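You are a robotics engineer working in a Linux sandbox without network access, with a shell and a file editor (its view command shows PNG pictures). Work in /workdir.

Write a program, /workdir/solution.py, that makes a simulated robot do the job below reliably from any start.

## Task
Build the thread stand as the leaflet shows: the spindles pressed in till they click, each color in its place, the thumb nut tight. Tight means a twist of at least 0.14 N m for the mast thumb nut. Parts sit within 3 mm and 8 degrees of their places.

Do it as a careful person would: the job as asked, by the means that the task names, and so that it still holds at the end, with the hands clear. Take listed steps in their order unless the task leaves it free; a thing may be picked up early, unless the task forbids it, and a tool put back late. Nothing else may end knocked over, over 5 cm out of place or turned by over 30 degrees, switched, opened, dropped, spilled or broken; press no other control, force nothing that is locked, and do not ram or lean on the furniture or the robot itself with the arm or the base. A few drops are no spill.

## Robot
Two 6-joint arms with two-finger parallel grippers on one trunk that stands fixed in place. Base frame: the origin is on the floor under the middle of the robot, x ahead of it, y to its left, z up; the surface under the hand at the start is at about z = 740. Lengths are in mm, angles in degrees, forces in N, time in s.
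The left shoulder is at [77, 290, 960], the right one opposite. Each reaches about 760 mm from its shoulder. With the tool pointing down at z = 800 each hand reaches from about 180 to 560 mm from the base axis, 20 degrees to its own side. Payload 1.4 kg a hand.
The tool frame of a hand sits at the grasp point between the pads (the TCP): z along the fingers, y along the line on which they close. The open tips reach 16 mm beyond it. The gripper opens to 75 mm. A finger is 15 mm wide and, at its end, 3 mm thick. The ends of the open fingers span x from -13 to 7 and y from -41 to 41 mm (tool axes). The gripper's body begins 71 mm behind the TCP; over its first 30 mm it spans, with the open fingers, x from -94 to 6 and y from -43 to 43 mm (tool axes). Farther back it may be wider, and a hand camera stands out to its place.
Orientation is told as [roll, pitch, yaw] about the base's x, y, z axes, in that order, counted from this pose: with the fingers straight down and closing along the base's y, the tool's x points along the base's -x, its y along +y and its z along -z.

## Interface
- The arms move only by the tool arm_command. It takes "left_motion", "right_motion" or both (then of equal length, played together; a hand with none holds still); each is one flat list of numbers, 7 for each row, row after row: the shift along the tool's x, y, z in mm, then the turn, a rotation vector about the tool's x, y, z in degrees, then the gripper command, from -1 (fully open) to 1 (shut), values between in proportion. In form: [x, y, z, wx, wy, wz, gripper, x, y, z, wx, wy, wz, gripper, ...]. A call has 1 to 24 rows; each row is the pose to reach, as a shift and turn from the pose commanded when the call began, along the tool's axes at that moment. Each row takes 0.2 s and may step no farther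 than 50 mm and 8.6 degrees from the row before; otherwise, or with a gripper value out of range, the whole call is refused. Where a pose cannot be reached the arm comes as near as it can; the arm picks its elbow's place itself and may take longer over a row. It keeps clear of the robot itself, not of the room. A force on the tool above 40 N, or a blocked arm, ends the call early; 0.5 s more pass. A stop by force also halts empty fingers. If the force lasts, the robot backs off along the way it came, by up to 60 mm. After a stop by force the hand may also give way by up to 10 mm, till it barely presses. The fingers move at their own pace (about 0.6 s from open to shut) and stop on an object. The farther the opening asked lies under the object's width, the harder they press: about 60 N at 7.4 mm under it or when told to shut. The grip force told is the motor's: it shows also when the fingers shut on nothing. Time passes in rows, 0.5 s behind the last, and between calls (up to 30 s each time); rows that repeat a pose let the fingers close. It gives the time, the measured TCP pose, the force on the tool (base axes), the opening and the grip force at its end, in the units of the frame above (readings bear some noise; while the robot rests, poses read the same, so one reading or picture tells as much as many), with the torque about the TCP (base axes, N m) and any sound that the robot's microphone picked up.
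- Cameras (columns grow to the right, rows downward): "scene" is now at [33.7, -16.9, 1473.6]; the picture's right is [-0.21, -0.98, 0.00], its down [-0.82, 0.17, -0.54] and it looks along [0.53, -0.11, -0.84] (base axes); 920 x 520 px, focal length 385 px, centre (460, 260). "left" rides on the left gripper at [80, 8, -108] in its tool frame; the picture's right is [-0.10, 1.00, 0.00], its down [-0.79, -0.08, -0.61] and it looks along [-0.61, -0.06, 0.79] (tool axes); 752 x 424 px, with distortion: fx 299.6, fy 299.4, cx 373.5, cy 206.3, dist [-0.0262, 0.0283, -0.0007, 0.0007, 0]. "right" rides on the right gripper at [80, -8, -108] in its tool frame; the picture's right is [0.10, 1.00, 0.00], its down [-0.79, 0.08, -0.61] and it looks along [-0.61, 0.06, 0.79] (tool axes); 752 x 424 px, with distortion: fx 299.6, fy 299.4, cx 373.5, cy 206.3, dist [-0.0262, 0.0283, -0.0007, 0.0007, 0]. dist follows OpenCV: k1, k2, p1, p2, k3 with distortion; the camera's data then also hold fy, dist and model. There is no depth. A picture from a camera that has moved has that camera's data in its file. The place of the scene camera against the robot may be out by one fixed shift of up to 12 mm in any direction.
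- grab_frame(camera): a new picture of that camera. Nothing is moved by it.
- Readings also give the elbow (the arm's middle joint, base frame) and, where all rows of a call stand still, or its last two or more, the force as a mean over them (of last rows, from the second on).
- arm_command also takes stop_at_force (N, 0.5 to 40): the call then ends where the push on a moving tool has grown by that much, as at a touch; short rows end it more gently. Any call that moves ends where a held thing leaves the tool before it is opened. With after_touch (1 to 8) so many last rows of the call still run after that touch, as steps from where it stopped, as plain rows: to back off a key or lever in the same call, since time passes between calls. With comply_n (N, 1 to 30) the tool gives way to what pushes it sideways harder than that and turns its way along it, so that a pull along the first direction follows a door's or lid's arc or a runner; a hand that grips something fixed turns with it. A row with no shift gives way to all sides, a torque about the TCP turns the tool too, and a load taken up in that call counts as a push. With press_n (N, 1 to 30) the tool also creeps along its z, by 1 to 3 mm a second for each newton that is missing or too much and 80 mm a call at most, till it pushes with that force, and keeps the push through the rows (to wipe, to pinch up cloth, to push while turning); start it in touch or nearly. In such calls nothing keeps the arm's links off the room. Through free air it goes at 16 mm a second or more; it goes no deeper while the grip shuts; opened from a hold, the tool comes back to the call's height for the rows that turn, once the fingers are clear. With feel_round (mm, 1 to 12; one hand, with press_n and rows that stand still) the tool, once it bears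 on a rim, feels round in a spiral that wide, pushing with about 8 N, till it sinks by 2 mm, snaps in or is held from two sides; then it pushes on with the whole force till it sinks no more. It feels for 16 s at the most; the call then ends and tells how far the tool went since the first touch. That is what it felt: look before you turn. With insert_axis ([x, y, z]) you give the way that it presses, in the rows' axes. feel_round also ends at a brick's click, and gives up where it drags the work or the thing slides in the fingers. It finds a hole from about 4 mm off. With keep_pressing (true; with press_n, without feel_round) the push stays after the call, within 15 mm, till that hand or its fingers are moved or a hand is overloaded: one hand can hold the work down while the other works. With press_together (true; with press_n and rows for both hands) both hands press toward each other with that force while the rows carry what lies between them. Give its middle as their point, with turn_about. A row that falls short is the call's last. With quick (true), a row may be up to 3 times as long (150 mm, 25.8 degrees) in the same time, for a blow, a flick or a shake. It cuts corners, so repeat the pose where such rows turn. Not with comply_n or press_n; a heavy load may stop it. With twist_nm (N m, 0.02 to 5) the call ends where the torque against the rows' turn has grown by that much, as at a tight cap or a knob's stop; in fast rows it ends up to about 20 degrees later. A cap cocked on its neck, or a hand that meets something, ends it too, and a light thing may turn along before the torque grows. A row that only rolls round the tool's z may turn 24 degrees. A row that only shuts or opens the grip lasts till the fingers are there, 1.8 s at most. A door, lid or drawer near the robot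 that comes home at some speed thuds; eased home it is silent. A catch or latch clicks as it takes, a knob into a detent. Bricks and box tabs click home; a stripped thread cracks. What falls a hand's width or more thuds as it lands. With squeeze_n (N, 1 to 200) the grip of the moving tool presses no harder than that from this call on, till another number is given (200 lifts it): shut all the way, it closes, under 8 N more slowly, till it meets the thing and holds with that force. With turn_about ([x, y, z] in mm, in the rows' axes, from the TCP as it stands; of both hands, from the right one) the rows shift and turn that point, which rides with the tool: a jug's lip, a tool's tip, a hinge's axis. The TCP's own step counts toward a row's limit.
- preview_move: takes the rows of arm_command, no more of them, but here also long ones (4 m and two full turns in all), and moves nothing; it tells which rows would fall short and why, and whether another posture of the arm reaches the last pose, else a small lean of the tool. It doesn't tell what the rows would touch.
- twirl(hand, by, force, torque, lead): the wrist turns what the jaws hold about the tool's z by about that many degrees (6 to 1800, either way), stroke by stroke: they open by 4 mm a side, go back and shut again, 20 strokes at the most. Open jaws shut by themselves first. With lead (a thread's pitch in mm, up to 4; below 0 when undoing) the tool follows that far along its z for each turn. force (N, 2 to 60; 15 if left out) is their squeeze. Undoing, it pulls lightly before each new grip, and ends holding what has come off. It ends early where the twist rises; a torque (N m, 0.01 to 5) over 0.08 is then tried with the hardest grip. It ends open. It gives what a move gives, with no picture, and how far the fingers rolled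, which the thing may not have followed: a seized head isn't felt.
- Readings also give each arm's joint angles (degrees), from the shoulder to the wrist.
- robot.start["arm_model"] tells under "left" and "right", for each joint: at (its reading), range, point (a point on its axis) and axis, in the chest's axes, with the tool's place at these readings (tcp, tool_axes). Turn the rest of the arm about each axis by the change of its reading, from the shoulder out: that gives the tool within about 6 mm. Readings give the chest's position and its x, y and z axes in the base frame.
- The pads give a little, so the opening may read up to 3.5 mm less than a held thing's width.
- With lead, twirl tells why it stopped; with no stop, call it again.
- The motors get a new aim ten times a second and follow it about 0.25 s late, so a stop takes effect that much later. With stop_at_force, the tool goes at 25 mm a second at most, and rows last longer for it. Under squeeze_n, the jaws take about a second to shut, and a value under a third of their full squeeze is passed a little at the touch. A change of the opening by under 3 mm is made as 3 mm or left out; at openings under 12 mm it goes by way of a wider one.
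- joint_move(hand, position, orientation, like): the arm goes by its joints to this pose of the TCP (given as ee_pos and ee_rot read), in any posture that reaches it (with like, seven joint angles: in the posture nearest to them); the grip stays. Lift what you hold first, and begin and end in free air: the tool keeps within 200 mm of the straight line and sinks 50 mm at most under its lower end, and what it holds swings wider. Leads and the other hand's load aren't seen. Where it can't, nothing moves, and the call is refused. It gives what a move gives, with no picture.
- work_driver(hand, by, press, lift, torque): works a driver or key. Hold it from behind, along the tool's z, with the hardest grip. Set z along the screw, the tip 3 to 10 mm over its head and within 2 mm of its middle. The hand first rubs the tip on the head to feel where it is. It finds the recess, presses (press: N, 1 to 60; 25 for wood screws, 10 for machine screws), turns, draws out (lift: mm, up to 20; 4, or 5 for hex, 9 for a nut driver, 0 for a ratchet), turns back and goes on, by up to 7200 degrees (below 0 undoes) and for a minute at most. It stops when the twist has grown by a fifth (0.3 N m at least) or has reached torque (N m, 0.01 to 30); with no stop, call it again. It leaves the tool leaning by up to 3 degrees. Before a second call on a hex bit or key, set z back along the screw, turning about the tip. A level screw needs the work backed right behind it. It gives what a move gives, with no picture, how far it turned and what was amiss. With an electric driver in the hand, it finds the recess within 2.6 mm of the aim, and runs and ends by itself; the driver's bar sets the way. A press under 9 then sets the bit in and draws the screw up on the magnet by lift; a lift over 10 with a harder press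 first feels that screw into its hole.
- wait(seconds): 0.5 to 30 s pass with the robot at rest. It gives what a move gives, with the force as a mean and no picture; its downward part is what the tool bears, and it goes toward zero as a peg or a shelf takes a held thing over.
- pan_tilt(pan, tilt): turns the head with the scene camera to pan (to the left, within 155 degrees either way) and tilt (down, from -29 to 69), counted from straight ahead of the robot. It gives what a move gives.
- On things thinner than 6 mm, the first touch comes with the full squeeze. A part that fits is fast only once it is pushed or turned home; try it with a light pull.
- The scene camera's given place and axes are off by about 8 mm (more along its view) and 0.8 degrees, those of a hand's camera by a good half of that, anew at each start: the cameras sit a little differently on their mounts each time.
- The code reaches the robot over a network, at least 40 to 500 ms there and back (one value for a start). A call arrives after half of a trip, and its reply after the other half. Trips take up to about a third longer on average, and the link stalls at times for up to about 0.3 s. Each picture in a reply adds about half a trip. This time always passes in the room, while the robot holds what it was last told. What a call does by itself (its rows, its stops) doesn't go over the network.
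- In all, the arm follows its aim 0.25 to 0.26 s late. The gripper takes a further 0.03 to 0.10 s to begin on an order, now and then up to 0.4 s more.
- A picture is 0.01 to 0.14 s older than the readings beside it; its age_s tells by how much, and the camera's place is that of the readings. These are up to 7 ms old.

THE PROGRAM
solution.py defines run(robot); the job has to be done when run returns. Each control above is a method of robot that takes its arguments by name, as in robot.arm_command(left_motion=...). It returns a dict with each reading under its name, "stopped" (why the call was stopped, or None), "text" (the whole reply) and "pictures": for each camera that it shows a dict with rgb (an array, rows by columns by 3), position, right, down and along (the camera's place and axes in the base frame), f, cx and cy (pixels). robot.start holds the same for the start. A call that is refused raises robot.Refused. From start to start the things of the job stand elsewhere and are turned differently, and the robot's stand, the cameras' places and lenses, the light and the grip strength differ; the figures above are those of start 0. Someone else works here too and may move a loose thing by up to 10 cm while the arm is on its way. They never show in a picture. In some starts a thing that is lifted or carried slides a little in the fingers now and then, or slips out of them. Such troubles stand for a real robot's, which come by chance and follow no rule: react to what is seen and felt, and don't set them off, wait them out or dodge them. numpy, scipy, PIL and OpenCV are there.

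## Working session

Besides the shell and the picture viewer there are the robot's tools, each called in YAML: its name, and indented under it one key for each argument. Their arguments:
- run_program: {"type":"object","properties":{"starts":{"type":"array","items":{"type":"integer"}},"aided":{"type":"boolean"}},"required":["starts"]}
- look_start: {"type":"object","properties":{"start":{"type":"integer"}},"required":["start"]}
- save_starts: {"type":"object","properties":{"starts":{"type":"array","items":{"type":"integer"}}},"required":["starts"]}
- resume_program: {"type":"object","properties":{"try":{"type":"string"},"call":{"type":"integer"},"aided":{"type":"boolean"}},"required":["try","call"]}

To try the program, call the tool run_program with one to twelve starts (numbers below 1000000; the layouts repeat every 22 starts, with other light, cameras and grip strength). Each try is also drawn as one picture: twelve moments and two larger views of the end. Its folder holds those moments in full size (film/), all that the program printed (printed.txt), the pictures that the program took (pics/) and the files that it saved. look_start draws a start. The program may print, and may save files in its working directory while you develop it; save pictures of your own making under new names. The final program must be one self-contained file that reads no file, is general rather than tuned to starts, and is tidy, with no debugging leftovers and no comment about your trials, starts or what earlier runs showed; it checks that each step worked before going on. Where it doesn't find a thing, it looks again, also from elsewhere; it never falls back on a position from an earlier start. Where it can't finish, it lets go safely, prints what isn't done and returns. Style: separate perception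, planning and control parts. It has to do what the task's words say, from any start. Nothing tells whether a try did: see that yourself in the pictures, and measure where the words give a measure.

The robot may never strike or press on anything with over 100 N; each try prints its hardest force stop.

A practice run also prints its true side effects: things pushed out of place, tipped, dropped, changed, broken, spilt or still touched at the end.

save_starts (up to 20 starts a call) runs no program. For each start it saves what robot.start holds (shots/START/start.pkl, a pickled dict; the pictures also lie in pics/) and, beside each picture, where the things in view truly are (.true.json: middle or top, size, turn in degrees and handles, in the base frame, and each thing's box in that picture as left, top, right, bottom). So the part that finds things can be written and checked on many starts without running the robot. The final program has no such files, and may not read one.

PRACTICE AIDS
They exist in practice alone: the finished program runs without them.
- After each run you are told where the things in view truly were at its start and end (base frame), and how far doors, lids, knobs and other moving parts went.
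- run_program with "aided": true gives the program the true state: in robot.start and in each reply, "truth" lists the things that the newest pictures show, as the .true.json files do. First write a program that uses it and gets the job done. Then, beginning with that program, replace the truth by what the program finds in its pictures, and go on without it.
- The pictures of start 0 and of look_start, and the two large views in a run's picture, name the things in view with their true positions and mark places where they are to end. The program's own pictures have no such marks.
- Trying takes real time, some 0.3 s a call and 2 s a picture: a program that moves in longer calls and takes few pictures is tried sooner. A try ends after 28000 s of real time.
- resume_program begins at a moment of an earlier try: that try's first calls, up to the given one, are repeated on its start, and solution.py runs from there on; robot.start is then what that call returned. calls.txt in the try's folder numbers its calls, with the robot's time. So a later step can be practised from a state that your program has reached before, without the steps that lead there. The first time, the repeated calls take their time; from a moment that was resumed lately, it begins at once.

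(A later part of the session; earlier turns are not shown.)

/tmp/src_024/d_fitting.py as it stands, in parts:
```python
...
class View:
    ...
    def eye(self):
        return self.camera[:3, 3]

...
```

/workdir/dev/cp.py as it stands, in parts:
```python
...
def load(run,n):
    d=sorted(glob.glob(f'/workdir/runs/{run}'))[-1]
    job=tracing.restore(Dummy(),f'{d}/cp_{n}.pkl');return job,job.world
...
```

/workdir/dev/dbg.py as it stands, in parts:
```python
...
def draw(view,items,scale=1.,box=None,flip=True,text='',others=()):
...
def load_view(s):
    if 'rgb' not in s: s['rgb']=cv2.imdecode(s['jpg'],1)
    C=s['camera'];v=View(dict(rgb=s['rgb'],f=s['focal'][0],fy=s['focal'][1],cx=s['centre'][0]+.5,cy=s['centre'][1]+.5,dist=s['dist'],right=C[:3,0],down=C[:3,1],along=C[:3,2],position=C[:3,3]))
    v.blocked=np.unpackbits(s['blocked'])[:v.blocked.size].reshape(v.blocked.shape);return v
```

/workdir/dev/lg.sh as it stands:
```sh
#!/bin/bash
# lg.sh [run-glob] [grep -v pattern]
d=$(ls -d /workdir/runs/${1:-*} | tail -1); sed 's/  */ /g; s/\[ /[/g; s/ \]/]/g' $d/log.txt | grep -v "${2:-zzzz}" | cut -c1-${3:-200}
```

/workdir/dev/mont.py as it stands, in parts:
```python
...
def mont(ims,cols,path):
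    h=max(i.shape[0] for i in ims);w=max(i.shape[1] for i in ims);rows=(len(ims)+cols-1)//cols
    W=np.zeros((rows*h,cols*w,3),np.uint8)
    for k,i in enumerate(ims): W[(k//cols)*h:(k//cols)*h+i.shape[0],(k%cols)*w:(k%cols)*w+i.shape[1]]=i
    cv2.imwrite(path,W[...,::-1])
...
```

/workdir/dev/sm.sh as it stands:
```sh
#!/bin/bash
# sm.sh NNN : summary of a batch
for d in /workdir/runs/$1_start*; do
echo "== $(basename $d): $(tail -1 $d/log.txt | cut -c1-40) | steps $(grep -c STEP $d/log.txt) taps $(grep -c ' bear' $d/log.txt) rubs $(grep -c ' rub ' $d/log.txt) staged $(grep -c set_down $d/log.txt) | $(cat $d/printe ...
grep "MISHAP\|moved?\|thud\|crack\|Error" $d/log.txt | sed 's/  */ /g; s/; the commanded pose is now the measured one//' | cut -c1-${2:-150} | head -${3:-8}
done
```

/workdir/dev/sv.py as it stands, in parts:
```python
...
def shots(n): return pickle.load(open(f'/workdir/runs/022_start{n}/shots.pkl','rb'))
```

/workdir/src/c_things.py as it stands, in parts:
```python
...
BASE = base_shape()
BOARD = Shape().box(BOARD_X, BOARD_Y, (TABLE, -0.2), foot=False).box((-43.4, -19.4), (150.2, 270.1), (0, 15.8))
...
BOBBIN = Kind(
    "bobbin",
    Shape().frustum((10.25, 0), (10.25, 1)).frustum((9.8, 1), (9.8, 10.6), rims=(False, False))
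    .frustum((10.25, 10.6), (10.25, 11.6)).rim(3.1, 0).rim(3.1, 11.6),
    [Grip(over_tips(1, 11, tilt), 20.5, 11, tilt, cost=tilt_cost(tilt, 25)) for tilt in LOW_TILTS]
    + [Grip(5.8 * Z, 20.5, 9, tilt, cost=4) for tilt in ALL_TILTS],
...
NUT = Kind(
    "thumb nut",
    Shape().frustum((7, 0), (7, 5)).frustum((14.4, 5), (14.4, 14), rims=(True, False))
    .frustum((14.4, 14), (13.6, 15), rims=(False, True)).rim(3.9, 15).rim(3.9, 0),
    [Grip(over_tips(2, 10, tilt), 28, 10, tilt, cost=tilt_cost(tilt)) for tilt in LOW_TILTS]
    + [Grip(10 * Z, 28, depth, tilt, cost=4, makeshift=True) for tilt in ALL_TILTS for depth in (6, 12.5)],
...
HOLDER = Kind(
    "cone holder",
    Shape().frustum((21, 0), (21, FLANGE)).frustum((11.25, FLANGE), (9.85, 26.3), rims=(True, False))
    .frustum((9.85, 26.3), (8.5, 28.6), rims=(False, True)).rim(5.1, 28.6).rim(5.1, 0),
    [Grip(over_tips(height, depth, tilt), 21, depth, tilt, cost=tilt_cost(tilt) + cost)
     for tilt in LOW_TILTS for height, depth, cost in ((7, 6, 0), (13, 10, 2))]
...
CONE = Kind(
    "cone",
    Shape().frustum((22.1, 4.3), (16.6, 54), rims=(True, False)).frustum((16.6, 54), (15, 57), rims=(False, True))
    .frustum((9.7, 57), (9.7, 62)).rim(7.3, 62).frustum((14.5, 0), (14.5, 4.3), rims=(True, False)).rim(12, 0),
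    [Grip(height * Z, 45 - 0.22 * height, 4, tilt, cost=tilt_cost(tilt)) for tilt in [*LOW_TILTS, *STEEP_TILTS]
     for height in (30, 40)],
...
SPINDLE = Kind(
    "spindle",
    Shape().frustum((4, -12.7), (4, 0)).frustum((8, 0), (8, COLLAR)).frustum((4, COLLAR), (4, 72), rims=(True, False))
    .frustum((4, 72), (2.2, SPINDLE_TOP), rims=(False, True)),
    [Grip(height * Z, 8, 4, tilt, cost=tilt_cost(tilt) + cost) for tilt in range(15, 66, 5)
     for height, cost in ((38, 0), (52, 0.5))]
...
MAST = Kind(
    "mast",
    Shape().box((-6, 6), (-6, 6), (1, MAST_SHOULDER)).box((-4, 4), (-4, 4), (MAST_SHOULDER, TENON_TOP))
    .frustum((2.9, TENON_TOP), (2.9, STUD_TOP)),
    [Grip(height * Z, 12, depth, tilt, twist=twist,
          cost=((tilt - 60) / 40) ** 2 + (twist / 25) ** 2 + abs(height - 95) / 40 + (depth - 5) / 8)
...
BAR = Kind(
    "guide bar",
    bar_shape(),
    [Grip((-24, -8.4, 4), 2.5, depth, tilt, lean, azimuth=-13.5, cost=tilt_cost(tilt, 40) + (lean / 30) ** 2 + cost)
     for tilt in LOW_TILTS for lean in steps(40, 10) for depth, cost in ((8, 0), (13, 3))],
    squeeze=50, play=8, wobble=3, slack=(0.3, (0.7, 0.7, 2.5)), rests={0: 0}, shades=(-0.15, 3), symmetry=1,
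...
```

```bash
cd /workdir && cat src/d_fitting.py dev/tracing.py dev/cp.py dev/ov.py
```

```text
import copy
import cv2
import numpy as np
from scipy.linalg import block_diag
from a_geometry import *

# ======================================================================== perception: pictures and shape fitting


class View:
    """A picture, the pose of its camera and how that may be off, and what is known to stand in front of the things."""

    def __init__(self, picture):
        self.rgb = picture["rgb"].astype(np.float32)
        self.light = cv2.GaussianBlur(self.rgb ** 2 / 160, (0, 0), 0.7)
        self.focal = np.array([picture["f"], picture.get("fy", picture["f"])])
        self.centre = np.array([picture["cx"], picture["cy"]]) - 0.5
        self.distortion = picture.get("dist", np.zeros(5))
        axes = np.c_[picture["right"], picture["down"], picture["along"]]
        self.camera = pose(turn(turn_of(axes)), picture["position"])
        self.blocked = np.zeros(self.rgb.shape[:2], np.uint8)
        self.occluders, self.freedoms, self.ignored, self._edge_maps = [], [], [], []

    def at(self, camera):
        view = copy.copy(self)
        view.camera = camera
        return view

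    @property
    def eye(self):
        return self.camera[:3, 3]

    def _distorted(self, xy):
        k1, k2, p1, p2, k3 = self.distortion
        x, y = xy[..., 0], xy[..., 1]
        r2 = np.minimum(x * x + y * y, 4)
        gain = 1 + r2 * (k1 + r2 * (k2 + r2 * k3))
        return np.stack([x * gain + 2 * p1 * x * y + p2 * (r2 + 2 * x * x),
                         y * gain + 2 * p2 * x * y + p1 * (r2 + 2 * y * y)], -1)

    def local(self, points):
        return (np.asarray(points, float) - self.eye) @ self.camera[:3, :3]

    def project(self, points):
        p = self.local(points)
        return self.centre + self.focal * self._distorted((p[..., :2] / np.maximum(p[..., 2:], 1)).clip(-20, 20))

    def ray(self, pixels):
        seen = (np.asarray(pixels, float) - self.centre) / self.focal
        xy = seen
        for _ in range(6):
            xy = xy + seen - self._distorted(xy)
        return unit(np.concatenate([xy, np.ones_like(xy[..., :1])], -1)) @ self.camera[:3, :3].T

    def on_level(self, pixels, z):
        ray = self.ray(pixels)
        return self.eye + ray * ((z - self.eye[2]) / np.minimum(ray[..., 2:], -1e-3))

    def scale(self, point):
        """Pixels per mm at this point."""
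        return self.focal[0] / max(self.local(point)[2], 20)

    def silhouette(self, shape, T, grow=0):
        mask = np.zeros_like(self.blocked)
        for corners in shape.corners:
            points = apply(T, corners)
            if (self.local(points)[:, 2] > 10).all():
                cv2.fillConvexPoly(mask, cv2.convexHull(np.rint(self.project(points)).astype(np.int32)), 1)
        return cv2.dilate(mask, np.ones((2 * grow + 1,) * 2, np.uint8))

    def is_free(self, pixels):
        height, width = self.blocked.shape
        u, v = np.rint(pixels).astype(int).T
        inside = (u > 2) & (v > 2) & (u < width - 3) & (v < height - 3)
        return inside & (self.blocked[v.clip(0, height - 1), u.clip(0, width - 1)] == 0)

    def colours(self, pixels):
        pixels = np.asarray(pixels, np.float32)
        grid = pixels.reshape(len(pixels), -1, 2)
        values = cv2.remap(self.light, grid, None, cv2.INTER_LINEAR, borderMode=cv2.BORDER_REPLICATE)
        return values.reshape(*pixels.shape[:-1], 3)

    def edge_maps(self):
        """For eight directions, how clear an edge runs across that direction near each pixel (0 to 1)."""
        if not self._edge_maps:
            image = np.log(cv2.GaussianBlur(self.rgb, (0, 0), 1.0) + 40)
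            du, dv = (cv2.Sobel(image, cv2.CV_32F, i, 1 - i, scale=1 / 8) for i in (1, 0))
            uu, uv, vv = (du * du).sum(2), (du * dv).sum(2), (dv * dv).sum(2)
            for angle in np.arange(8) * np.pi / 8:
                c, s = np.float32(np.cos(angle)), np.float32(np.sin(angle))
                across = c * c * uu + 2 * c * s * uv + s * s * vv
                clear = np.maximum(4 * across - 3 * (uu + vv), 0) / (uu + vv + 0.05 ** 2)
                self._edge_maps.append(cv2.GaussianBlur(clear, (0, 0), 1.0))
        return self._edge_maps


def visible_edges(view, shape, T, others=(), gap=3.0):
    """Edge points of the shape at T that show in the view: their places, pixels and pixel normals."""
    eye = apply(inverse(T), view.eye)
    points, directions = shape.edges(eye, gap / view.scale(T[:3, 3]))
    world = apply(T, points)
    pixels = view.project(world)
    keep = view.is_free(pixels) & (view.local(world)[:, 2] > 20)
    keep[keep] = ~shape.hides(eye, points[keep])
    for other, where in [*others, *view.occluders]:
        to_other = inverse(where)
        keep[keep] = ~other.hides(apply(to_other, view.eye), apply(to_other, world[keep]), margin=0.3)
    along = unit(view.project(world[keep] + 0.1 * directions[keep] @ T[:3, :3].T) - pixels[keep])
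    return world[keep], pixels[keep], along[:, ::-1] * (-1, 1)


def edge_candidates(view, pixels, normals, reach, count=4):
    """The clearest edges along each normal: their offsets in pixels and their clearness (0 to 1)."""
    offsets = np.arange(-reach - 1, reach + 1.1, 0.5)
    line = pixels[:, None] + offsets[None, :, None] * normals[:, None]
    aside = normals[:, None, ::-1] * (-1.2, 1.2)
    left, middle, right = (view.colours(line + k * aside) for k in (-1, 0, 1))
    profile = (left + middle + right) / 3
    slope = np.linalg.norm(profile[:, 2:] - profile[:, :-2], axis=2)
    sideways = np.linalg.norm(right - left, axis=2)[:, 1:-1] / 2.4
    contrast = np.maximum(slope - sideways, 0) / (profile[:, 1:-1].mean(2) + 15)
    before, here, after = slope[:, :-2], slope[:, 1:-1], slope[:, 2:]
    clear = (contrast ** 2 / (contrast ** 2 + 0.09 ** 2))[:, 1:-1] * ((here > before) & (here >= after))
    exact = offsets[2:-2] + 0.25 * ((after - before) / np.maximum(2 * here - before - after, 1e-6)).clip(-1, 1)
    best = np.argsort(-clear, axis=1)[:, :count]
    return np.take_along_axis(exact, best, 1), np.take_along_axis(clear, best, 1)


def pixel_rates(view, points, normals, pivot):
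    """How far the points move along their normals, in pixels, for each part of a twist about the pivot."""
    p = view.local(points)
    n = normals * view.focal / p[:, 2:]
    rate = np.c_[n, -(n * p[:, :2]).sum(1) / p[:, 2]] @ view.camera[:3, :3].T
    return np.c_[rate, np.radians(np.cross(points - pivot, rate))]


def best_shift(view, pixels, normals, reach):
    """The shift of the picture points that lays them best on edges, and the mean clearness there."""
    shifts = steps(reach, 1 + reach // 24).astype(int)
    bins = np.rint(np.arctan2(normals[:, 1], normals[:, 0]) * 8 / np.pi).astype(int) % 8
    height, width = view.blocked.shape
    u, v = np.rint(pixels).astype(int).T
    u, v = (u[:, None, None] + shifts).clip(0, width - 1), (v[:, None, None] + shifts[:, None]).clip(0, height - 1)
    score = sum((edges[v[bins == i], u[bins == i]] * (view.blocked[v[bins == i], u[bins == i]] == 0)).sum(0)
                for i, edges in enumerate(view.edge_maps())) / len(pixels)
    row, column = np.unravel_index(score.argmax(), score.shape)
    return shifts[[column, row]], float(score.max())


def scatter(shift, angle, axes=np.eye(3)):
    """The covariance of a twist with these spreads (numbers, or triples along the axes)."""
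    return block_diag(*(axes * np.square(spread) @ axes.T for spread in (shift, angle)))


class Freedom:
    """A way in which things may be off: by a twist about the pivot with this covariance."""

    def __init__(self, pivot, covariance):
        variances, directions = np.linalg.eigh(covariance)
        self.pivot, self.covariance, self.basis = pivot, covariance, directions * np.sqrt(variances.clip(0))


class Body:
    """A shape at a pose from which it may be off by its freedoms."""

    def __init__(self, shape, T, *freedoms):
        self.shape, self.T, self.freedoms = shape, T, freedoms


def displaced(T, freedoms, twists):
    for freedom in freedoms:
        T = moved(T, twists.get(freedom, np.zeros(6)), freedom.pivot)
    return T


class Outline:
    """The edges of a body that show in a view, and how fast they move with each of the freedoms."""

    SWELL = 0.45  # by how many pixels light and shade make things look stouter or slimmer

    def __init__(self, view, body, twists, freedoms, others, gap):
        self.view, self.body = view, body
        self.seen = view.at(displaced(view.camera, view.freedoms, twists))
        T = displaced(body.T, body.freedoms, twists)
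        points, self.pixels, self.normals = visible_edges(self.seen, body.shape, T, others, gap)
        self.rates = np.zeros((len(points), 6 * len(freedoms)))
        for i, freedom in enumerate(freedoms):
            sign = (freedom in body.freedoms) - (freedom in view.freedoms)
            if sign:
                pivot = freedom.pivot + twists.get(freedom, np.zeros(6))[:3]
                self.rates[:, 6 * i:6 * i + 6] = sign * pixel_rates(self.seen, points, self.normals, pivot) @ freedom.basis

    @property
    def swell(self):
        outward = ((self.pixels - self.pixels.mean(0)) * self.normals).sum(1)
        return self.SWELL * np.tanh(outward / 2)


def outlines(views, bodies, twists, freedoms, others, gap):
    placed = [(body.shape, displaced(body.T, body.freedoms, twists)) for body in bodies]
    every = [Outline(view, body, twists, freedoms, [*others, *placed[:i], *placed[i + 1:]], gap)
             for view in views for i, body in enumerate(bodies) if body not in view.ignored]
    return [outline for outline in every if len(outline.pixels)]


def search(view, bodies, twists, freedom, reach, others=(), gap=3.0):
    """Slides the bodies' edges over the picture by one freedom. Gives the best match's score and twists."""
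    seen = outlines([view], bodies, twists, [freedom], others, gap)
    if sum(len(outline.pixels) for outline in seen) < 8:
        return 0.0, twists
    pixels, normals, rates = (np.concatenate([getattr(outline, name) for outline in seen])
                              for name in ("pixels", "normals", "rates"))
    shift, score = best_shift(view, pixels, normals, int(reach))
    values = np.linalg.solve(rates.T @ rates + np.eye(6), rates.T @ normals @ shift)
    return score, {**twists, freedom: twists.get(freedom, 0) + freedom.basis @ values}


def best_of(scored, count):
    return [entry[1:] if len(entry) > 2 else entry[1] for entry in sorted(scored, key=lambda entry: -entry[0])[:count]]


class Fit:
    """The twists of the views' and the bodies' freedoms at which the bodies' edges lie on those in the pictures."""

    def __init__(self, views, bodies, twists, others=(), blurs=(4, 2, 1, 0.6), gap=3.0, only=None):
        self.freedoms = only or list(dict.fromkeys(freedom for each in (*views, *bodies) for freedom in each.freedoms))
        basis = block_diag(*(freedom.basis for freedom in self.freedoms))
        self.values = np.linalg.pinv(basis, 1e-6) @ np.concatenate([twists.get(each, np.zeros(6)) for each in self.freedoms])
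        self.twists, self.information = twists, np.eye(len(basis))
        for blur in blurs:
            self.outlines = outlines(views, bodies, self.twists, self.freedoms, others, gap)
            if self.outlines:
                self._improve(blur)
                self.twists = {**twists, **dict(zip(self.freedoms, (basis @ self.values).reshape(-1, 6)))}

    def _improve(self, blur):
        candidates = [edge_candidates(each.view, each.pixels, each.normals, int(2.5 * blur + 1.5)) for each in self.outlines]
        offsets, clear = map(np.concatenate, zip(*candidates))
        rates = np.c_[np.concatenate([outline.rates for outline in self.outlines]),
                      block_diag(*(outline.swell[:, None] for outline in self.outlines))]
        counts = np.array([len(outline.pixels) for outline in self.outlines])
        weights = np.repeat(1 / (1 + counts / 50), counts) / blur ** 2
        values = np.r_[self.values, np.zeros(len(counts))]
        change = 0 * values
        for _ in range(5):
            miss = offsets - (rates @ change)[:, None]
            likely = clear * np.exp(-0.5 * (miss / blur) ** 2)
            share = likely / (likely.sum(1, keepdims=True) + 0.15)
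            weighted = rates.T * share.sum(1) * weights
            self.information = weighted @ rates + np.eye(len(values))
            wanted = (share * offsets).sum(1) / (share.sum(1) + 1e-9)
            change = np.linalg.solve(self.information, weighted @ wanted - values)
        self.values = (values + change)[:len(self.values)]
        found = (clear * np.exp(-0.5 * (miss / 0.8) ** 2)).max(1)
        for outline, matches in zip(self.outlines, np.split(found, counts.cumsum())):
            outline.matches = matches

    def pose(self, body):
        return displaced(body.T, body.freedoms, self.twists)

    def covariance(self, freedom):
        block = slice(6 * self.freedoms.index(freedom), 6 * self.freedoms.index(freedom) + 6)
        return freedom.basis @ np.linalg.inv(self.information)[block, block] @ freedom.basis.T

    def matches(self, body=None, view=None):
        """For each edge point that should show, how well it does (0 to 1)."""
        return np.concatenate([[], *(outline.matches for outline in self.outlines
                                     if body in (None, outline.body) and view in (None, outline.view))])

    def support(self, body=None, view=None):
        """The share of the edges that show where they should; a few points alone count for little."""
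        matches = self.matches(body, view)
        return matches.sum() / (len(matches) + 8)

    @property
    def merit(self):
        return self.support() - 0.003 * self.values @ self.values
"development traces"
import time,pickle,numpy as np,cv2,traceback,sys
np.set_printoptions(precision=2,suppress=True,linewidth=200)
from a_geometry import *
STATE={'truth':[],'n':0,'origin':np.zeros(3),'file':None,'t0':time.time(),'clock':0}
SHOTS=[]
def log(*a):
    if STATE['file'] is None: STATE['file']=open('log.txt','w',buffering=1)
    print(f"#{STATE['n']}",*a,file=STATE['file'])
NAMES={'bobbin':'wound bobbin','thumb nut':'mast thumb nut','mast':'square mast'}
def truth_of(part,T=None):
    T=part.T if T is None else T
    if T is None: return None
    ts=[t for t in STATE['truth'] if 'centre' in t and (t['name']==NAMES.get(part.name,part.name) or part.colour and t['name']==part.colour+' thread cone')]
    return min(ts,key=lambda t:norm(np.array(t['centre'])-STATE['origin']-apply(T,part.shape.middle))) if ts else None
def err(part,T=None):
    t=truth_of(part,T)
    if not t: return ''
    T=part.T if T is None else T;m=part.shape.middle if part.kind.name!='cone' else np.array([0,0,29.])
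    return f"err{(apply(T,m)-(np.array(t['centre'])-STATE['origin'])).round(1)} tilt {angle_between(axis_of(T),Z):.1f}/{t['tilt']}"
def tru(*names): return ' '.join(f"{t['name'].split()[-1]}{np.array(t['centre'])-STATE['origin']} y{t['yaw']} t{t['tilt']}" for t in STATE['truth'] if t['name'] in names)
def dump(view,items,tag):
    SHOTS.append(dict(jpg=cv2.imencode('.png',view.rgb.astype(np.uint8))[1],camera=view.camera,focal=view.focal,centre=view.centre,dist=view.distortion,blocked=np.packbits(view.blocked),tag=f"{tag}#{STATE['n']}",cam='hand',items=items,truth=STATE['truth'],origin=STATE['origin'],occ=[T for s,T in view.occluders]));view.shot=len(SHOTS)-1
def save(): pickle.dump(SHOTS,open('shots.pkl','wb'))
def desc(T):
    z=axis_of(T);return f"az{bearing(z):.0f} tilt{angle_between(z,-Z):.0f} lean{np.degrees(np.arcsin(T[2,1])):.0f}"
def push(self):
    _, points, axes = self.chain.forward(self.posture);levers = np.cross(axes, place_of(self.reading) - points) / 1000
    return axes_of(self.calibration.robot_base) @ np.linalg.solve(levers.T @ (levers / self.STIFFNESS[:, None]) * 1000, place_of(self.aim) - place_of(self.reading))
def state(arm,goal):
    d=difference(arm.lead,goal).round(1);return f"off{d} push{push(arm).round(1)} F{arm.read('ft_force')} w{arm.opening}"
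def checkpoint(job,name):
    from c_things import Kind,Grip,BOBBIN,NUT,HOLDER,CONE,SPINDLE,MAST,BAR
    K=[BOBBIN,NUT,HOLDER,CONE,SPINDLE,MAST,BAR];link=job.link;r=link.robot;link.robot=None;rd=link.readings;link.readings=None
    class P(pickle.Pickler):
        def persistent_id(s,o):
            if isinstance(o,Kind): return ('k',o.name)
            for k in K:
                if o is k.shape: return ('s',k.name)
    P(open(f'cp_{name}.pkl','wb')).dump((job,STATE['origin'],STATE['n']));link.robot=r;link.readings=rd
def restore(robot,path):
    from c_things import BOBBIN,NUT,HOLDER,CONE,SPINDLE,MAST,BAR
    class U(pickle.Unpickler):
        def persistent_load(s,i): k=[k for k in (BOBBIN,NUT,HOLDER,CONE,SPINDLE,MAST,BAR) if k.name==i[1]][0];return k if i[0]=='k' else k.shape
    job,o,STATE['n']=U(open(path,'rb')).load();job.link.robot=Spy(robot);STATE['origin']=o;job.link.readings=robot.start;return job
def trace(what,*a):
    if what=='anchor':
        sg,arm,view,f=a;dump(view,[],arm.name[0]);view.arm=arm
        log('   look',view.shot,arm.name[0],'sup',' '.join(f'{f.support(b):.2f}/{len(f.matches(b))}' for b in sg.bodies if len(f.matches(b))),'ign',len(view.ignored),'tw',f.twists.get(view.freedoms[0],np.zeros(6)).round(1))
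    elif what=='find':
        sg,part,body,f=a
        if f.support()<.4: log('  WEAK find',part.name,'sup %.2f n %d'%(f.support(),len(f.matches())),err(part,f.pose(body)))
        sg.subject=part
    elif what=='recognise':
        r=a[0];part=r.part;b=r.best
        for v in r.views:
            if hasattr(v,'shot'): SHOTS[v.shot]['items']=[i for i in SHOTS[v.shot]['items'] if i[0]=='base']+[(part.kind.name,b.T)]
        log('  recognise',part.name,[getattr(v,'shot',0) for v in r.views],'sup',np.array(b.supports),'lvl',b.is_level,'lead %.2f ev %.0f'%(r.lead,b.evidence),'SURE' if r.is_sure else '-',b.middle.round(),err(part,b.T))
    elif what=='conclude':
        sg,f=a
        for v in sg.views:
            SHOTS[v.shot]['camera']=v.arm.tool@v.arm.mount;SHOTS[v.shot]['items']=[('base',sg.world.base)]+[(p.kind.name,p.T) for p in sg.world.placed()]
        p=getattr(sg,'subject',None)
        if p in sg.parts:
            b=sg.parts[p];log('   fit',p.name,[v.shot for v in sg.views],' '.join(f'{f.support(b,v):.2f}/{len(f.matches(b,v))}' for v in sg.views),f.twists[b.freedoms[0]].round(1),err(p),'base',difference(sg.world.base,np.eye(4))[[0,1,5]].round(1))
    elif what=='lookout': z=axis_of(a[2]);log('   lookout',a[0].name[0],'cost %.1f az %.0f tilt %.0f'%(a[1],bearing(z),angle_between(z,-Z)),place_of(a[2]).round(),'legs',a[3] and len(a[3])-1)
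    elif what=='closed': log('  closed',a[1].name,'w',a[0].opening,'g',a[0].read('grip_force'),'off',difference(a[0].tool,a[2]).round(1))
    elif what=='line_up': log('  line_up',a[1].name,'miss',a[2].round(1),a[3])
    elif what in('bear','turn','rub','slid','pressed'): log(' ',what,state(*a[:2]),*a[2:])
    elif what=='plan':
        p,t=a;log(' PLAN',p.name,p.middle.round(),t and f"{t.arm.name} final={t.final} cost {t.cost:.1f} {desc(p.T@t.tool_on_part)} hold {desc(t.grip.holding)} to {place_of(t.goal).round()}")
    elif what=='set_down': log('  set_down',a[0].name,err(a[0]))
    elif what=='gap': log('  gap %.2f'%a[0].gap,'skew %.1f'%difference(a[0].bar.T,a[0].world.base)[5],tru('mast thumb nut','guide bar','thread stand base'))
    elif what=='stroke': s=a[0];log('  stroke',*a[1:],'turned %.0f'%(bearing(axis_of(s.arm.tool))-s.first),'dz %.1f'%(s.arm.tool-s._tools(s.first))[2,3],'M',s.arm.read('ft_torque'),'w',s.arm.opening)
    elif what=='step': log('STEP',a[1],'clock',STATE['clock'],'real %.0f'%(time.time()-STATE['t0']),'cpu %.0f'%time.process_time());checkpoint(a[0],STATE['n']);save()
    elif what=='mishap': log('MISHAP',a[1],'@',' < '.join(f.name for f in traceback.extract_tb(a[1].__traceback__)[:0:-1]));checkpoint(a[0],STATE['n']);save()
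    else: log(' ',*a)
class Spy:
    KNOWN=('left','right','chest','head','clock','text','truth','pictures','arm_model','taken')
    def __init__(s,robot):
        s.robot=robot;s.start=robot.start;s.Refused=robot.Refused;STATE['truth']=robot.start.get('truth') or [];s.prev={};s.orient()
    def orient(s):
        for t in STATE['truth']:
            if t['name']=='square mast' and not STATE['origin'].any(): b=t['centre'];STATE['origin']=np.array([b[0]-133.5,round((b[1]-185)/10)*10,751.])
    def __getattr__(s,name):
        def call(**k):
            try: r=getattr(s.robot,name)(**k)
            finally: STATE['n']+=1
            STATE['truth']=r.get('truth') or STATE['truth'];STATE['clock']=r.get('clock',STATE['clock']);s.orient()
            if name!='grab_frame':
                extra=[l for l in r['text'].split('\n') if l and not l.startswith(s.KNOWN)]
                if extra: log('  !',name,*[e[:260] for e in extra])
            return r
        return call
def resumed(robot,path,body):
    import n_job
    job=restore(robot,path)
    for p in job.world.parts:
        for k,v in dict(backdrop=None,lost_at=np.zeros(3),dead_ends=[]).items():
            if not hasattr(p,k): setattr(p,k,v)
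    for a in job.world.arms: a.update()
    try: body(job,job.world)
    except Exception: log(traceback.format_exc());print(traceback.format_exc())
    finally: log('END',STATE['clock']);save()
"load a checkpoint offline"
import sys,glob,types
sys.path[:0]=['/workdir/src','/workdir/dev']
from n_job import *
import tracing,n_job
tracing.STATE['file']=sys.stdout
class Dummy:
    Refused=Exception;start={}
def load(run,n):
    d=sorted(glob.glob(f'/workdir/runs/{run}'))[-1]
    job=tracing.restore(Dummy(),f'{d}/cp_{n}.pkl');return job,job.world
def names(world,*without):
    return ['table','board','bearers','base']+['clutter']*len(world.clutter)+['trunk','beyond']+[p.name for p in world.placed(*without)]+[a.name+x for a in world.arms if a not in without for x in(' hand',' forearm')]
def show_gaps(arm,world,q):
    obs=[(*s,0.) for s in world.supports()]+world.obstacles(arm,arm.held);T=arm.tools_at(q[None]);fg=forearm_gaps(arm,q[None],obs)[:,0]
    print(q.round(),'slack %.0f'%arm.chain.slack(q),place_of(T[0]).round(),[(n,round(float(arm.shape.gaps(T,o,w,40.)[0])),round(float(f)),d) for n,(o,w,d),f in zip(names(world,arm,arm.held),obs,fg) if min(arm.shape.gaps(T,o,w,40.)[0],f)<20+d])
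def why(arm,world,part,T,tool,opening,rise):
    hand=hand_shape(arm.side,opening);wo=[part,*world.arms];obs=[(*s,0) for s in world.supports()]+world.obstacles(*wo)
    for n,st in (('at',tool),('back',backed(tool,50)),('up',shifted(tool,rise*Z)),('back20',backed(tool,20))):
        q=arm.postures_for(st[None]);print(n,q[0].round(),'slack %.1f'%arm.chain.slack(q)[0],'self %.1f'%hand.gaps(st[None],part.shape,T,9.)[0],'fore %.0f'%forearm_gaps(arm,q,obs).min(),[(k,round(float(g),1)) for k,(o,w,d) in zip(names(world,*wo),obs) if (g:=hand.gaps(st[None],o,w,9.)[0])<9])
"ov.py run idx cols scale [box]: shots with the fitted items"
import sys;sys.path[:0]=['/workdir/src','/workdir/dev']
from dbg import *
from c_things import *
SH={k.name:k.shape for k in (BOBBIN,NUT,HOLDER,CONE,SPINDLE,MAST,BAR)};SH['base']=BASE
S=pickle.load(open(sys.argv[1]+'/shots.pkl','rb'));idx=eval(sys.argv[2]);cols=int(sys.argv[3]);sc=float(sys.argv[4]);box=eval(sys.argv[5]) if len(sys.argv)>5 else None
ims=[]
for i in idx:
    v=load_view(S[i]);its=[(BOARD,np.eye(4))]+[(SH[n],T) for n,T in S[i]['items']]
    b=box
    if box and len(box)==2: b=around(v,box[0],box[1])
    ims.append(draw(v,its,sc,b,S[i]['cam']!='scene',f"{i} {S[i]['tag']}",its))
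mont(ims,cols,'/workdir/v/m.png')
```

```bash
cd /workdir && dev/sm.sh 027 170 12; ls runs/027_start10 | head -40; ls runs/027_start10/pics | wc -l
```

```text
== 027_start0: #1116 END 2815.5 | steps 6 taps 8 rubs 4 staged 1 | Stopped: the cone holder doesn't show anywhere. Not done: cone holders, cones, guide bar, thumb nut.
#122 MISHAP the mast doesn't show in the hand @ __init__ < see_held < take < fetch < install
#135 MISHAP the mast doesn't show in the hand @ __init__ < measure_held < line_up < put_in < install
#187 MISHAP the mast sticks on its way in @ put_in < install
#353 MISHAP no hand can get at the cone holder @ make_room < fetch < install
#438 MISHAP the cone holder doesn't show anywhere @ search_for < make_sure_of < fetch < install
#500 MISHAP the cone holder isn't where it was @ take < fetch < install
#504 moved? yellow cone
#593 MISHAP the cone holder doesn't show anywhere @ search_for < make_sure_of < fetch < install
#699 MISHAP the cone holder doesn't show anywhere @ search_for < make_sure_of < fetch < install
#796 MISHAP the cone holder doesn't show anywhere @ search_for < make_sure_of < fetch < install
#905 MISHAP the cone holder doesn't show anywhere @ search_for < make_sure_of < fetch < install
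#1018 MISHAP the cone holder doesn't show anywhere @ search_for < make_sure_of < fetch < install
== 027_start10: #782 END 1571.1 | steps 22 taps 15 rubs 1 staged 1 | Stopped: the thumb nut doesn't show on the mast. Not done: thumb nut.
#314 MISHAP the cone holder doesn't show in the hand @ __init__ < see_held < take < fetch < install
#318 MISHAP the cone holder doesn't show in the hand @ __init__ < measure_held < line_up < put_in < install
#667 MISHAP the thumb nut doesn't show on the mast @ look < approach < fasten
#682 MISHAP the thumb nut doesn't show on the mast @ look < approach < fasten
#696 MISHAP the thumb nut doesn't show on the mast @ look < approach < fasten
#710 MISHAP the thumb nut doesn't show on the mast @ look < approach < fasten
#724 MISHAP the thumb nut doesn't show on the mast @ look < approach < fasten
#738 MISHAP the thumb nut doesn't show on the mast @ look < approach < fasten
#752 MISHAP the thumb nut doesn't show on the mast @ look < approach < fasten
#766 MISHAP the thumb nut doesn't show on the mast @ look < approach < fasten
#780 MISHAP the thumb nut doesn't show on the mast @ look < approach < fasten
== 027_start11: #730 STEP nut on clock 1464.5 real 2040  | steps 21 taps 19 rubs 0 staged 0 | 
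#150 moved? cone holder
#630 MISHAP the thumb nut doesn't show on the mast @ look < approach < fasten
#645 MISHAP the thumb nut doesn't show on the mast @ look < approach < fasten
#660 MISHAP the thumb nut doesn't show on the mast @ look < approach < fasten
#675 MISHAP the thumb nut doesn't show on the mast @ look < approach < fasten
#690 MISHAP the thumb nut doesn't show on the mast @ look < approach < fasten
#705 MISHAP the thumb nut doesn't show on the mast @ look < approach < fasten
#720 MISHAP the thumb nut doesn't show on the mast @ look < approach < fasten
== 027_start12: #440 END 943.9 | steps 6 taps 6 rubs 0 staged 0 | Stopped: no hand can get at the cone holder. Not done: cone holders, cones, guide bar, thumb nut.
#273 ! arm_command heard: thud stopped in row 14 (left hand): the held thing left the tool
#275 MISHAP the cone holder slipped out of the left hand @ check_hold < play < must_play < follow < travel < carry_over < line_up < put_in < install
#285 MISHAP no hand can get at the cone holder @ make_room < fetch < install
#296 MISHAP no hand can get at the cone holder @ make_room < fetch < install
#307 MISHAP no hand can get at the cone holder @ make_room < fetch < install
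#318 MISHAP no hand can get at the cone holder @ make_room < fetch < install
#329 MISHAP no hand can get at the cone holder @ make_room < fetch < install
#337 MISHAP no hand can get at the cone holder @ make_room < fetch < install
#345 MISHAP no hand can get at the cone holder @ make_room < fetch < install
#437 MISHAP no hand can get at the cone holder @ make_room < fetch < install
== 027_start14: #802 END 2035.9 | steps 22 taps 30 rubs 2 staged 2 | Stopped: the thumb nut doesn't show on the mast. Not done: thumb nut.
#77 moved? thumb nut
#95 MISHAP the cone holder doesn't show in the hand @ __init__ < see_held < take < move_aside
#107 moved? cone holder
#688 MISHAP the thumb nut doesn't show on the mast @ look < approach < fasten
#702 MISHAP the thumb nut doesn't show on the mast @ look < approach < fasten
#716 MISHAP the thumb nut doesn't show on the mast @ look < approach < fasten
#730 MISHAP the thumb nut doesn't show on the mast @ look < approach < fasten
#744 MISHAP the thumb nut doesn't show on the mast @ look < approach < fasten
#758 MISHAP the thumb nut doesn't show on the mast @ look < approach < fasten
#772 MISHAP the thumb nut doesn't show on the mast @ look < approach < fasten
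#786 MISHAP the thumb nut doesn't show on the mast @ look < approach < fasten
#800 MISHAP the thumb nut doesn't show on the mast @ look < approach < fasten
== 027_start15: #445 END 1038.4 | steps 2 taps 2 rubs 1 staged 0 | Stopped: the mast doesn't show anywhere. Not done: mast, spindles, cone holders, cones, guide bar, thumb nut.
#72 moved? cone holder
#127 MISHAP the mast doesn't show in the hand @ __init__ < see_held < take < fetch < install
#181 MISHAP the mast doesn't sit in its place @ install
#187 moved? guide bar
#206 MISHAP no hand can get at the mast @ make_room < fetch < install
#231 MISHAP no hand can get at the mast @ make_room < fetch < install
#268 MISHAP no hand can get at the mast @ make_room < fetch < install
#301 MISHAP no hand can get at the mast @ make_room < fetch < install
#326 MISHAP no hand can get at the mast @ make_room < fetch < install
#364 MISHAP no hand can get at the mast @ make_room < fetch < install
#443 MISHAP the mast doesn't show anywhere @ search_for < make_sure_of < fetch < install
== 027_start2: #685 END 1705.8 | steps 15 taps 16 rubs 1 staged 0 | The thread stand is built.
== 027_start21: #838 END 1983.9 | steps 22 taps 11 rubs 5 staged 4 | Stopped: the thumb nut doesn't show on the mast. Not done: thumb nut.
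#74 MISHAP the cone holder doesn't show in the hand @ __init__ < see_held < take < move_aside
#87 moved? cone holder
#548 MISHAP the right arm was stopped: stopped in row 11 (right hand): the held thing left the tool @ must_play < nudge < correct < shift < take < fetch < install
#562 MISHAP the blue cone doesn't show in the hand @ __init__ < measure_held < line_up < put_in < install
#724 MISHAP the thumb nut doesn't show on the mast @ look < approach < fasten
#738 MISHAP the thumb nut doesn't show on the mast @ look < approach < fasten
#752 MISHAP the thumb nut doesn't show on the mast @ look < approach < fasten
#766 MISHAP the thumb nut doesn't show on the mast @ look < approach < fasten
#780 MISHAP the thumb nut doesn't show on the mast @ look < approach < fasten
#794 MISHAP the thumb nut doesn't show on the mast @ look < approach < fasten
#808 MISHAP the thumb nut doesn't show on the mast @ look < approach < fasten
#822 MISHAP the thumb nut doesn't show on the mast @ look < approach < fasten
== 027_start3: #277 END 599.8 | steps 2 taps 5 rubs 4 staged 2 | Stopped: the base doesn't show. Not done: mast, spindles, cone holders, cones, guide bar, thumb nut.
#80 moved? cone holder
#175 MISHAP the stand isn't where it was @ measure_held < line_up < put_in < install
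#217 MISHAP the mast sticks on its way in @ put_in < install
#231 MISHAP the mast slipped out of the left hand @ check_hold < play < must_play < nudge < correct < settle < set_down < put_aside < recover
#240 MISHAP the base doesn't show @ take_stock < install
#247 MISHAP the base doesn't show @ take_stock < install
#254 MISHAP the base doesn't show @ take_stock < install
#261 MISHAP the base doesn't show @ take_stock < install
#268 MISHAP the base doesn't show @ take_stock < install
#275 MISHAP the base doesn't show @ take_stock < install
== 027_start4: #809 END 1975.3 | steps 15 taps 23 rubs 5 staged 2 | The thread stand is built.
#54 moved? cone holder
#82 moved? thumb nut
#174 MISHAP the mast sticks on its way in @ put_in < install
calls.txt
cp_113.pkl
cp_162.pkl
cp_199.pkl
cp_253.pkl
cp_293.pkl
cp_314.pkl
cp_318.pkl
cp_377.pkl
cp_418.pkl
cp_459.pkl
cp_502.pkl
cp_538.pkl
cp_577.pkl
cp_626.pkl
cp_663.pkl
cp_667.pkl
cp_67.pkl
cp_677.pkl
cp_682.pkl
cp_691.pkl
cp_696.pkl
cp_705.pkl
cp_710.pkl
cp_719.pkl
cp_724.pkl
cp_733.pkl
cp_738.pkl
cp_747.pkl
cp_752.pkl
cp_761.pkl
cp_766.pkl
cp_775.pkl
cp_780.pkl
film
film.png
log.txt
pics
printed.txt
shots.pkl
426
```

```bash
cd /workdir && for s in 10 11 14 21; do echo == $s; dev/lg.sh "027_start$s" zzz 220 | grep -B9 -m1 "MISHAP the thumb nut doesn't show"; done; echo; dev/lg.sh 027_start2 zzz 220 | grep -A14 "nut on"
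```

```text
== 10
#654 line_up thumb nut miss [0.5 -0.4 0.1 0. -0.5 0.] 
#657 bear off[-2.4 -2.2 -0.4 -0.5 0.7 -0.1] push[-0.3 -0. -0.2] F[1.5 0.8 1.6] w27.0
#658 slid off[-1.3 -1.4 -0.4 -0.2 0.3 -0.1] push[0.6 0.5 -0.5] F[-0.1 0.1 0.] w27.0
#662 look 146 r sup 0.70/161 0.52/35 0.70/169 ign 11 tw [0.4 -0.2 0.7 -0. -0.1 -0.]
#663 look 147 l sup 0.69/30 0.50/20 0.74/150 ign 11 tw [0. -0. 0. 0. -0. 0.]
#663 fit thumb nut [146, 147] 0.72/136 0.64/94 [-0.1 -0.2 0.7 0.2 0.7 0.] err[0.1 -0.4 0.4] tilt 0.9/0 base [-0.7 0.6 -0.2]
#663 seated thumb nut [-0.05 -0.18 0.67 0.2 0.67 0.02] 0.7113042519727398 0.7082384621756003 [-0.03 -0.17 0.63 0.3 0.62 0.01]
#663 STEP nut on clock 1255.3 real 1851 cpu 126
#667 look 148 r sup 0.20/3 0.47/18 ign 15 tw [-1.1 0.1 0. 0.1 0.2 0.2]
#667 MISHAP the thumb nut doesn't show on the mast @ look < approach < fasten
== 11
#613 line_up thumb nut miss [-0.2 1. -0.5 0.1 0.8 -0.] 
#619 bear off[-0.6 -1.1 0.5 -0.4 0.5 -0.] push[-0.6 -0.5 -0.4] F[-0.4 0.5 -0.6] w26.2
#620 slid off[-0.4 -0.5 0.5 -0.1 0.2 0.1] push[0.4 0.3 -0.5] F[-2.5 -1.1 0.2] w26.2
#624 look 138 r sup 0.66/84 0.43/23 0.64/153 ign 11 tw [-0.1 0. -0.1 -0. 0. 0.]
#625 look 139 l sup 0.70/32 0.56/23 0.69/163 ign 11 tw [0.1 0. 0. 0. 0. -0.]
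#625 fit thumb nut [138, 139] 0.72/137 0.62/95 [-0. 0.1 0.6 -0.2 1.2 -0.] err[-0.3 -0.1 0.6] tilt 0.4/0 base [-0.3 0.1 0.1]
#625 seated thumb nut [-0.04 0.14 0.64 -0.2 1.17 -0.01] 0.7002120831871029 0.6967330286952426 [-0. 0.13 0.59 -0.28 1.07 -0.04]
#625 STEP nut on clock 1195.1 real 1798 cpu 120
#630 look 140 l sup ign 15 tw [0. 0. 0. 0. 0. 0.]
#630 MISHAP the thumb nut doesn't show on the mast @ look < approach < fasten
== 14
#674 line_up thumb nut miss [-0.1 -0.6 0.3 0.2 0.1 0.] 
#677 bear off[-3.9 -1.3 0.4 -0.6 1.1 0.] push[-0.3 -0.1 -0.1] F[-0.1 -0.5 -0.4] w27.0
#678 slid off[0. 0.2 0.3 -0.1 -0.2 0.] push[0.3 0.1 -0.4] F[0.6 0.1 2.] w27.0
#682 look 164 r sup 0.70/93 0.43/33 0.66/178 ign 11 tw [-0.1 0. -0.1 0. 0. 0.]
#683 look 165 l sup 0.66/130 0.37/33 0.65/48 0.68/82 0.21/12 0.64/70 0.61/172 ign 8 tw [0. -0.1 -0. 0. 0. -0.]
#683 fit thumb nut [164, 165] 0.71/136 0.58/85 [0.1 -0.4 0.8 -0.7 -0.1 0.] err[-0.8 1. 0.8] tilt 0.8/0 base [-1.1 -0. -0.8]
#683 seated thumb nut [0.11 -0.43 0.79 -0.73 -0.06 0.] 0.6838563352457774 0.6878006931514611 [0.18 -0.36 0.68 -0.48 -0. -0.]
#683 STEP nut on clock 1678.4 real 2510 cpu 165
#688 look 166 r sup 0.37/193 0.02/2 0.22/4 0.14/97 0.12/93 ign 15 tw [-3.4 -0.5 -1.7 -0.2 0.8 0.4]
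#688 MISHAP the thumb nut doesn't show on the mast @ look < approach < fasten
== 21
#707 line_up thumb nut miss [0.1 1.1 1.4 -0.1 -1.1 -0.] 
#713 bear off[-2.4 -1.4 0.5 -0.5 0.4 -0.1] push[-0.4 -0.1 -0.] F[-0.3 -0.1 0.9] w27.2
#714 slid off[0.3 -0.5 0.7 -0.1 -0.2 -0.2] push[0.3 0.3 -0.5] F[2.7 1.5 2.] w27.2
#718 look 160 r sup 0.73/88 0.59/31 0.73/173 ign 11 tw [-0. -0. -0.1 -0. 0. 0.]
#719 look 161 l sup 0.72/33 0.46/19 0.68/145 ign 11 tw [-0. 0. 0.1 0. 0. -0.]
#719 fit thumb nut [160, 161] 0.73/136 0.66/96 [-0.2 0.2 0.7 -0.1 0.4 -0.] err[0.2 -0.1 0.5] tilt 0.4/0 base [-0.7 0.4 -0.4]
#719 seated thumb nut [-0.17 0.2 0.69 -0.06 0.39 -0.] 0.7241877330864523 0.7240266064039048 [-0.1 0.2 0.63 0.03 0.22 -0.01]
#719 STEP nut on clock 1605.5 real 2509 cpu 176
#724 look 162 r sup 0.64/48 0.75/56 ign 13 tw [-0.1 -0.6 -0.8 -0.2 0. -0.]
#724 MISHAP the thumb nut doesn't show on the mast @ look < approach < fasten

#566 STEP nut on clock 1254.7 real 1823 cpu 116
#571 look 135 l sup 0.61/21 0.55/22 0.70/166 0.70/89 ign 11 tw [0. 0.1 0.5 -0. 0. 0.1]
#571 gap 6.17 skew -0.0 bar[5.5 0. 204.] y-90.0 t0 nut[36.5 1. 222.] y114.0 t0 base[-1.5 1. 20.] y-90.0 t0
#573 look 136 l sup 0.71/58 0.70/42 0.64/213 0.64/100 ign 11 tw [-0.1 -0.8 -0.4 -0.1 0.1 -0.]
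#573 gap 6.36 skew 0.4 bar[5.5 0. 204.] y-90.0 t0 nut[36.5 1. 222.] y114.0 t0 base[-1.5 1. 20.] y-90.0 t0
#575 look 137 l sup 0.72/58 0.70/45 0.63/222 0.61/110 ign 11 tw [0.3 -0.2 0.4 -0. -0. -0.]
#575 gap 6.33 skew 0.4 bar[5.5 0. 204.] y-90.0 t0 nut[36.5 1. 222.] y114.0 t0 base[-1.5 1. 20.] y-90.0 t0
#577 stroke 20 False turned -110 dz -2.2 M [-0.01 -0.04 0.08] w 26.8
#580 stroke 20 False turned -110 dz -2.5 M [-0.04 0.01 0.07] w 26.6
#582 stroke 20 False turned -110 dz 0.5 M [0.11 0.05 0.05] w 27.1
#585 stroke 20 False turned -111 dz -0.2 M [-0.02 0.03 0.] w 26.6
#587 look 138 l sup 0.72/59 0.72/48 0.61/221 0.60/112 ign 11 tw [0.2 -0. 0.6 -0. -0. 0.]
#587 gap 4.94 skew -2.8 bar[6.5 3. 204.] y-93.0 t0 nut[36.5 1. 220.] y35.0 t0 base[-1.5 1. 20.] y-90.0 t0
#591 stroke 20 False turned -111 dz -4.3 M [-0.01 -0.11 0.02] w 26.8
#594 stroke 20 False turned -111 dz -2.1 M [-0.06 -0.02 0.04] w 27.1
```

```bash
cd /workdir && export OMP_NUM_THREADS=1 OPENBLAS_NUM_THREADS=1; python3 - <<'E'
import sys;sys.path[:0]=['/workdir/src','/workdir/dev']
from dbg import *
from c_things import *
SH={k.name:k.shape for k in (BOBBIN,NUT,HOLDER,CONE,SPINDLE,MAST,BAR)};SH['base']=BASE
ims=[]
for run,i in (('10',148),('11',140),('14',166),('21',162)):
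    S=pickle.load(open(f'runs/027_start{run}/shots.pkl','rb'));v=load_view(S[i]);its=[(BOARD,np.eye(4))]+[(SH[n],T) for n,T in S[i]['items']]
    ims.append(draw(v,its,1,None,True,f"{run} {i} {S[i]['tag']}",its))
mont(ims,2,'/workdir/v/m.png')
E
```

```text
(no output)
```

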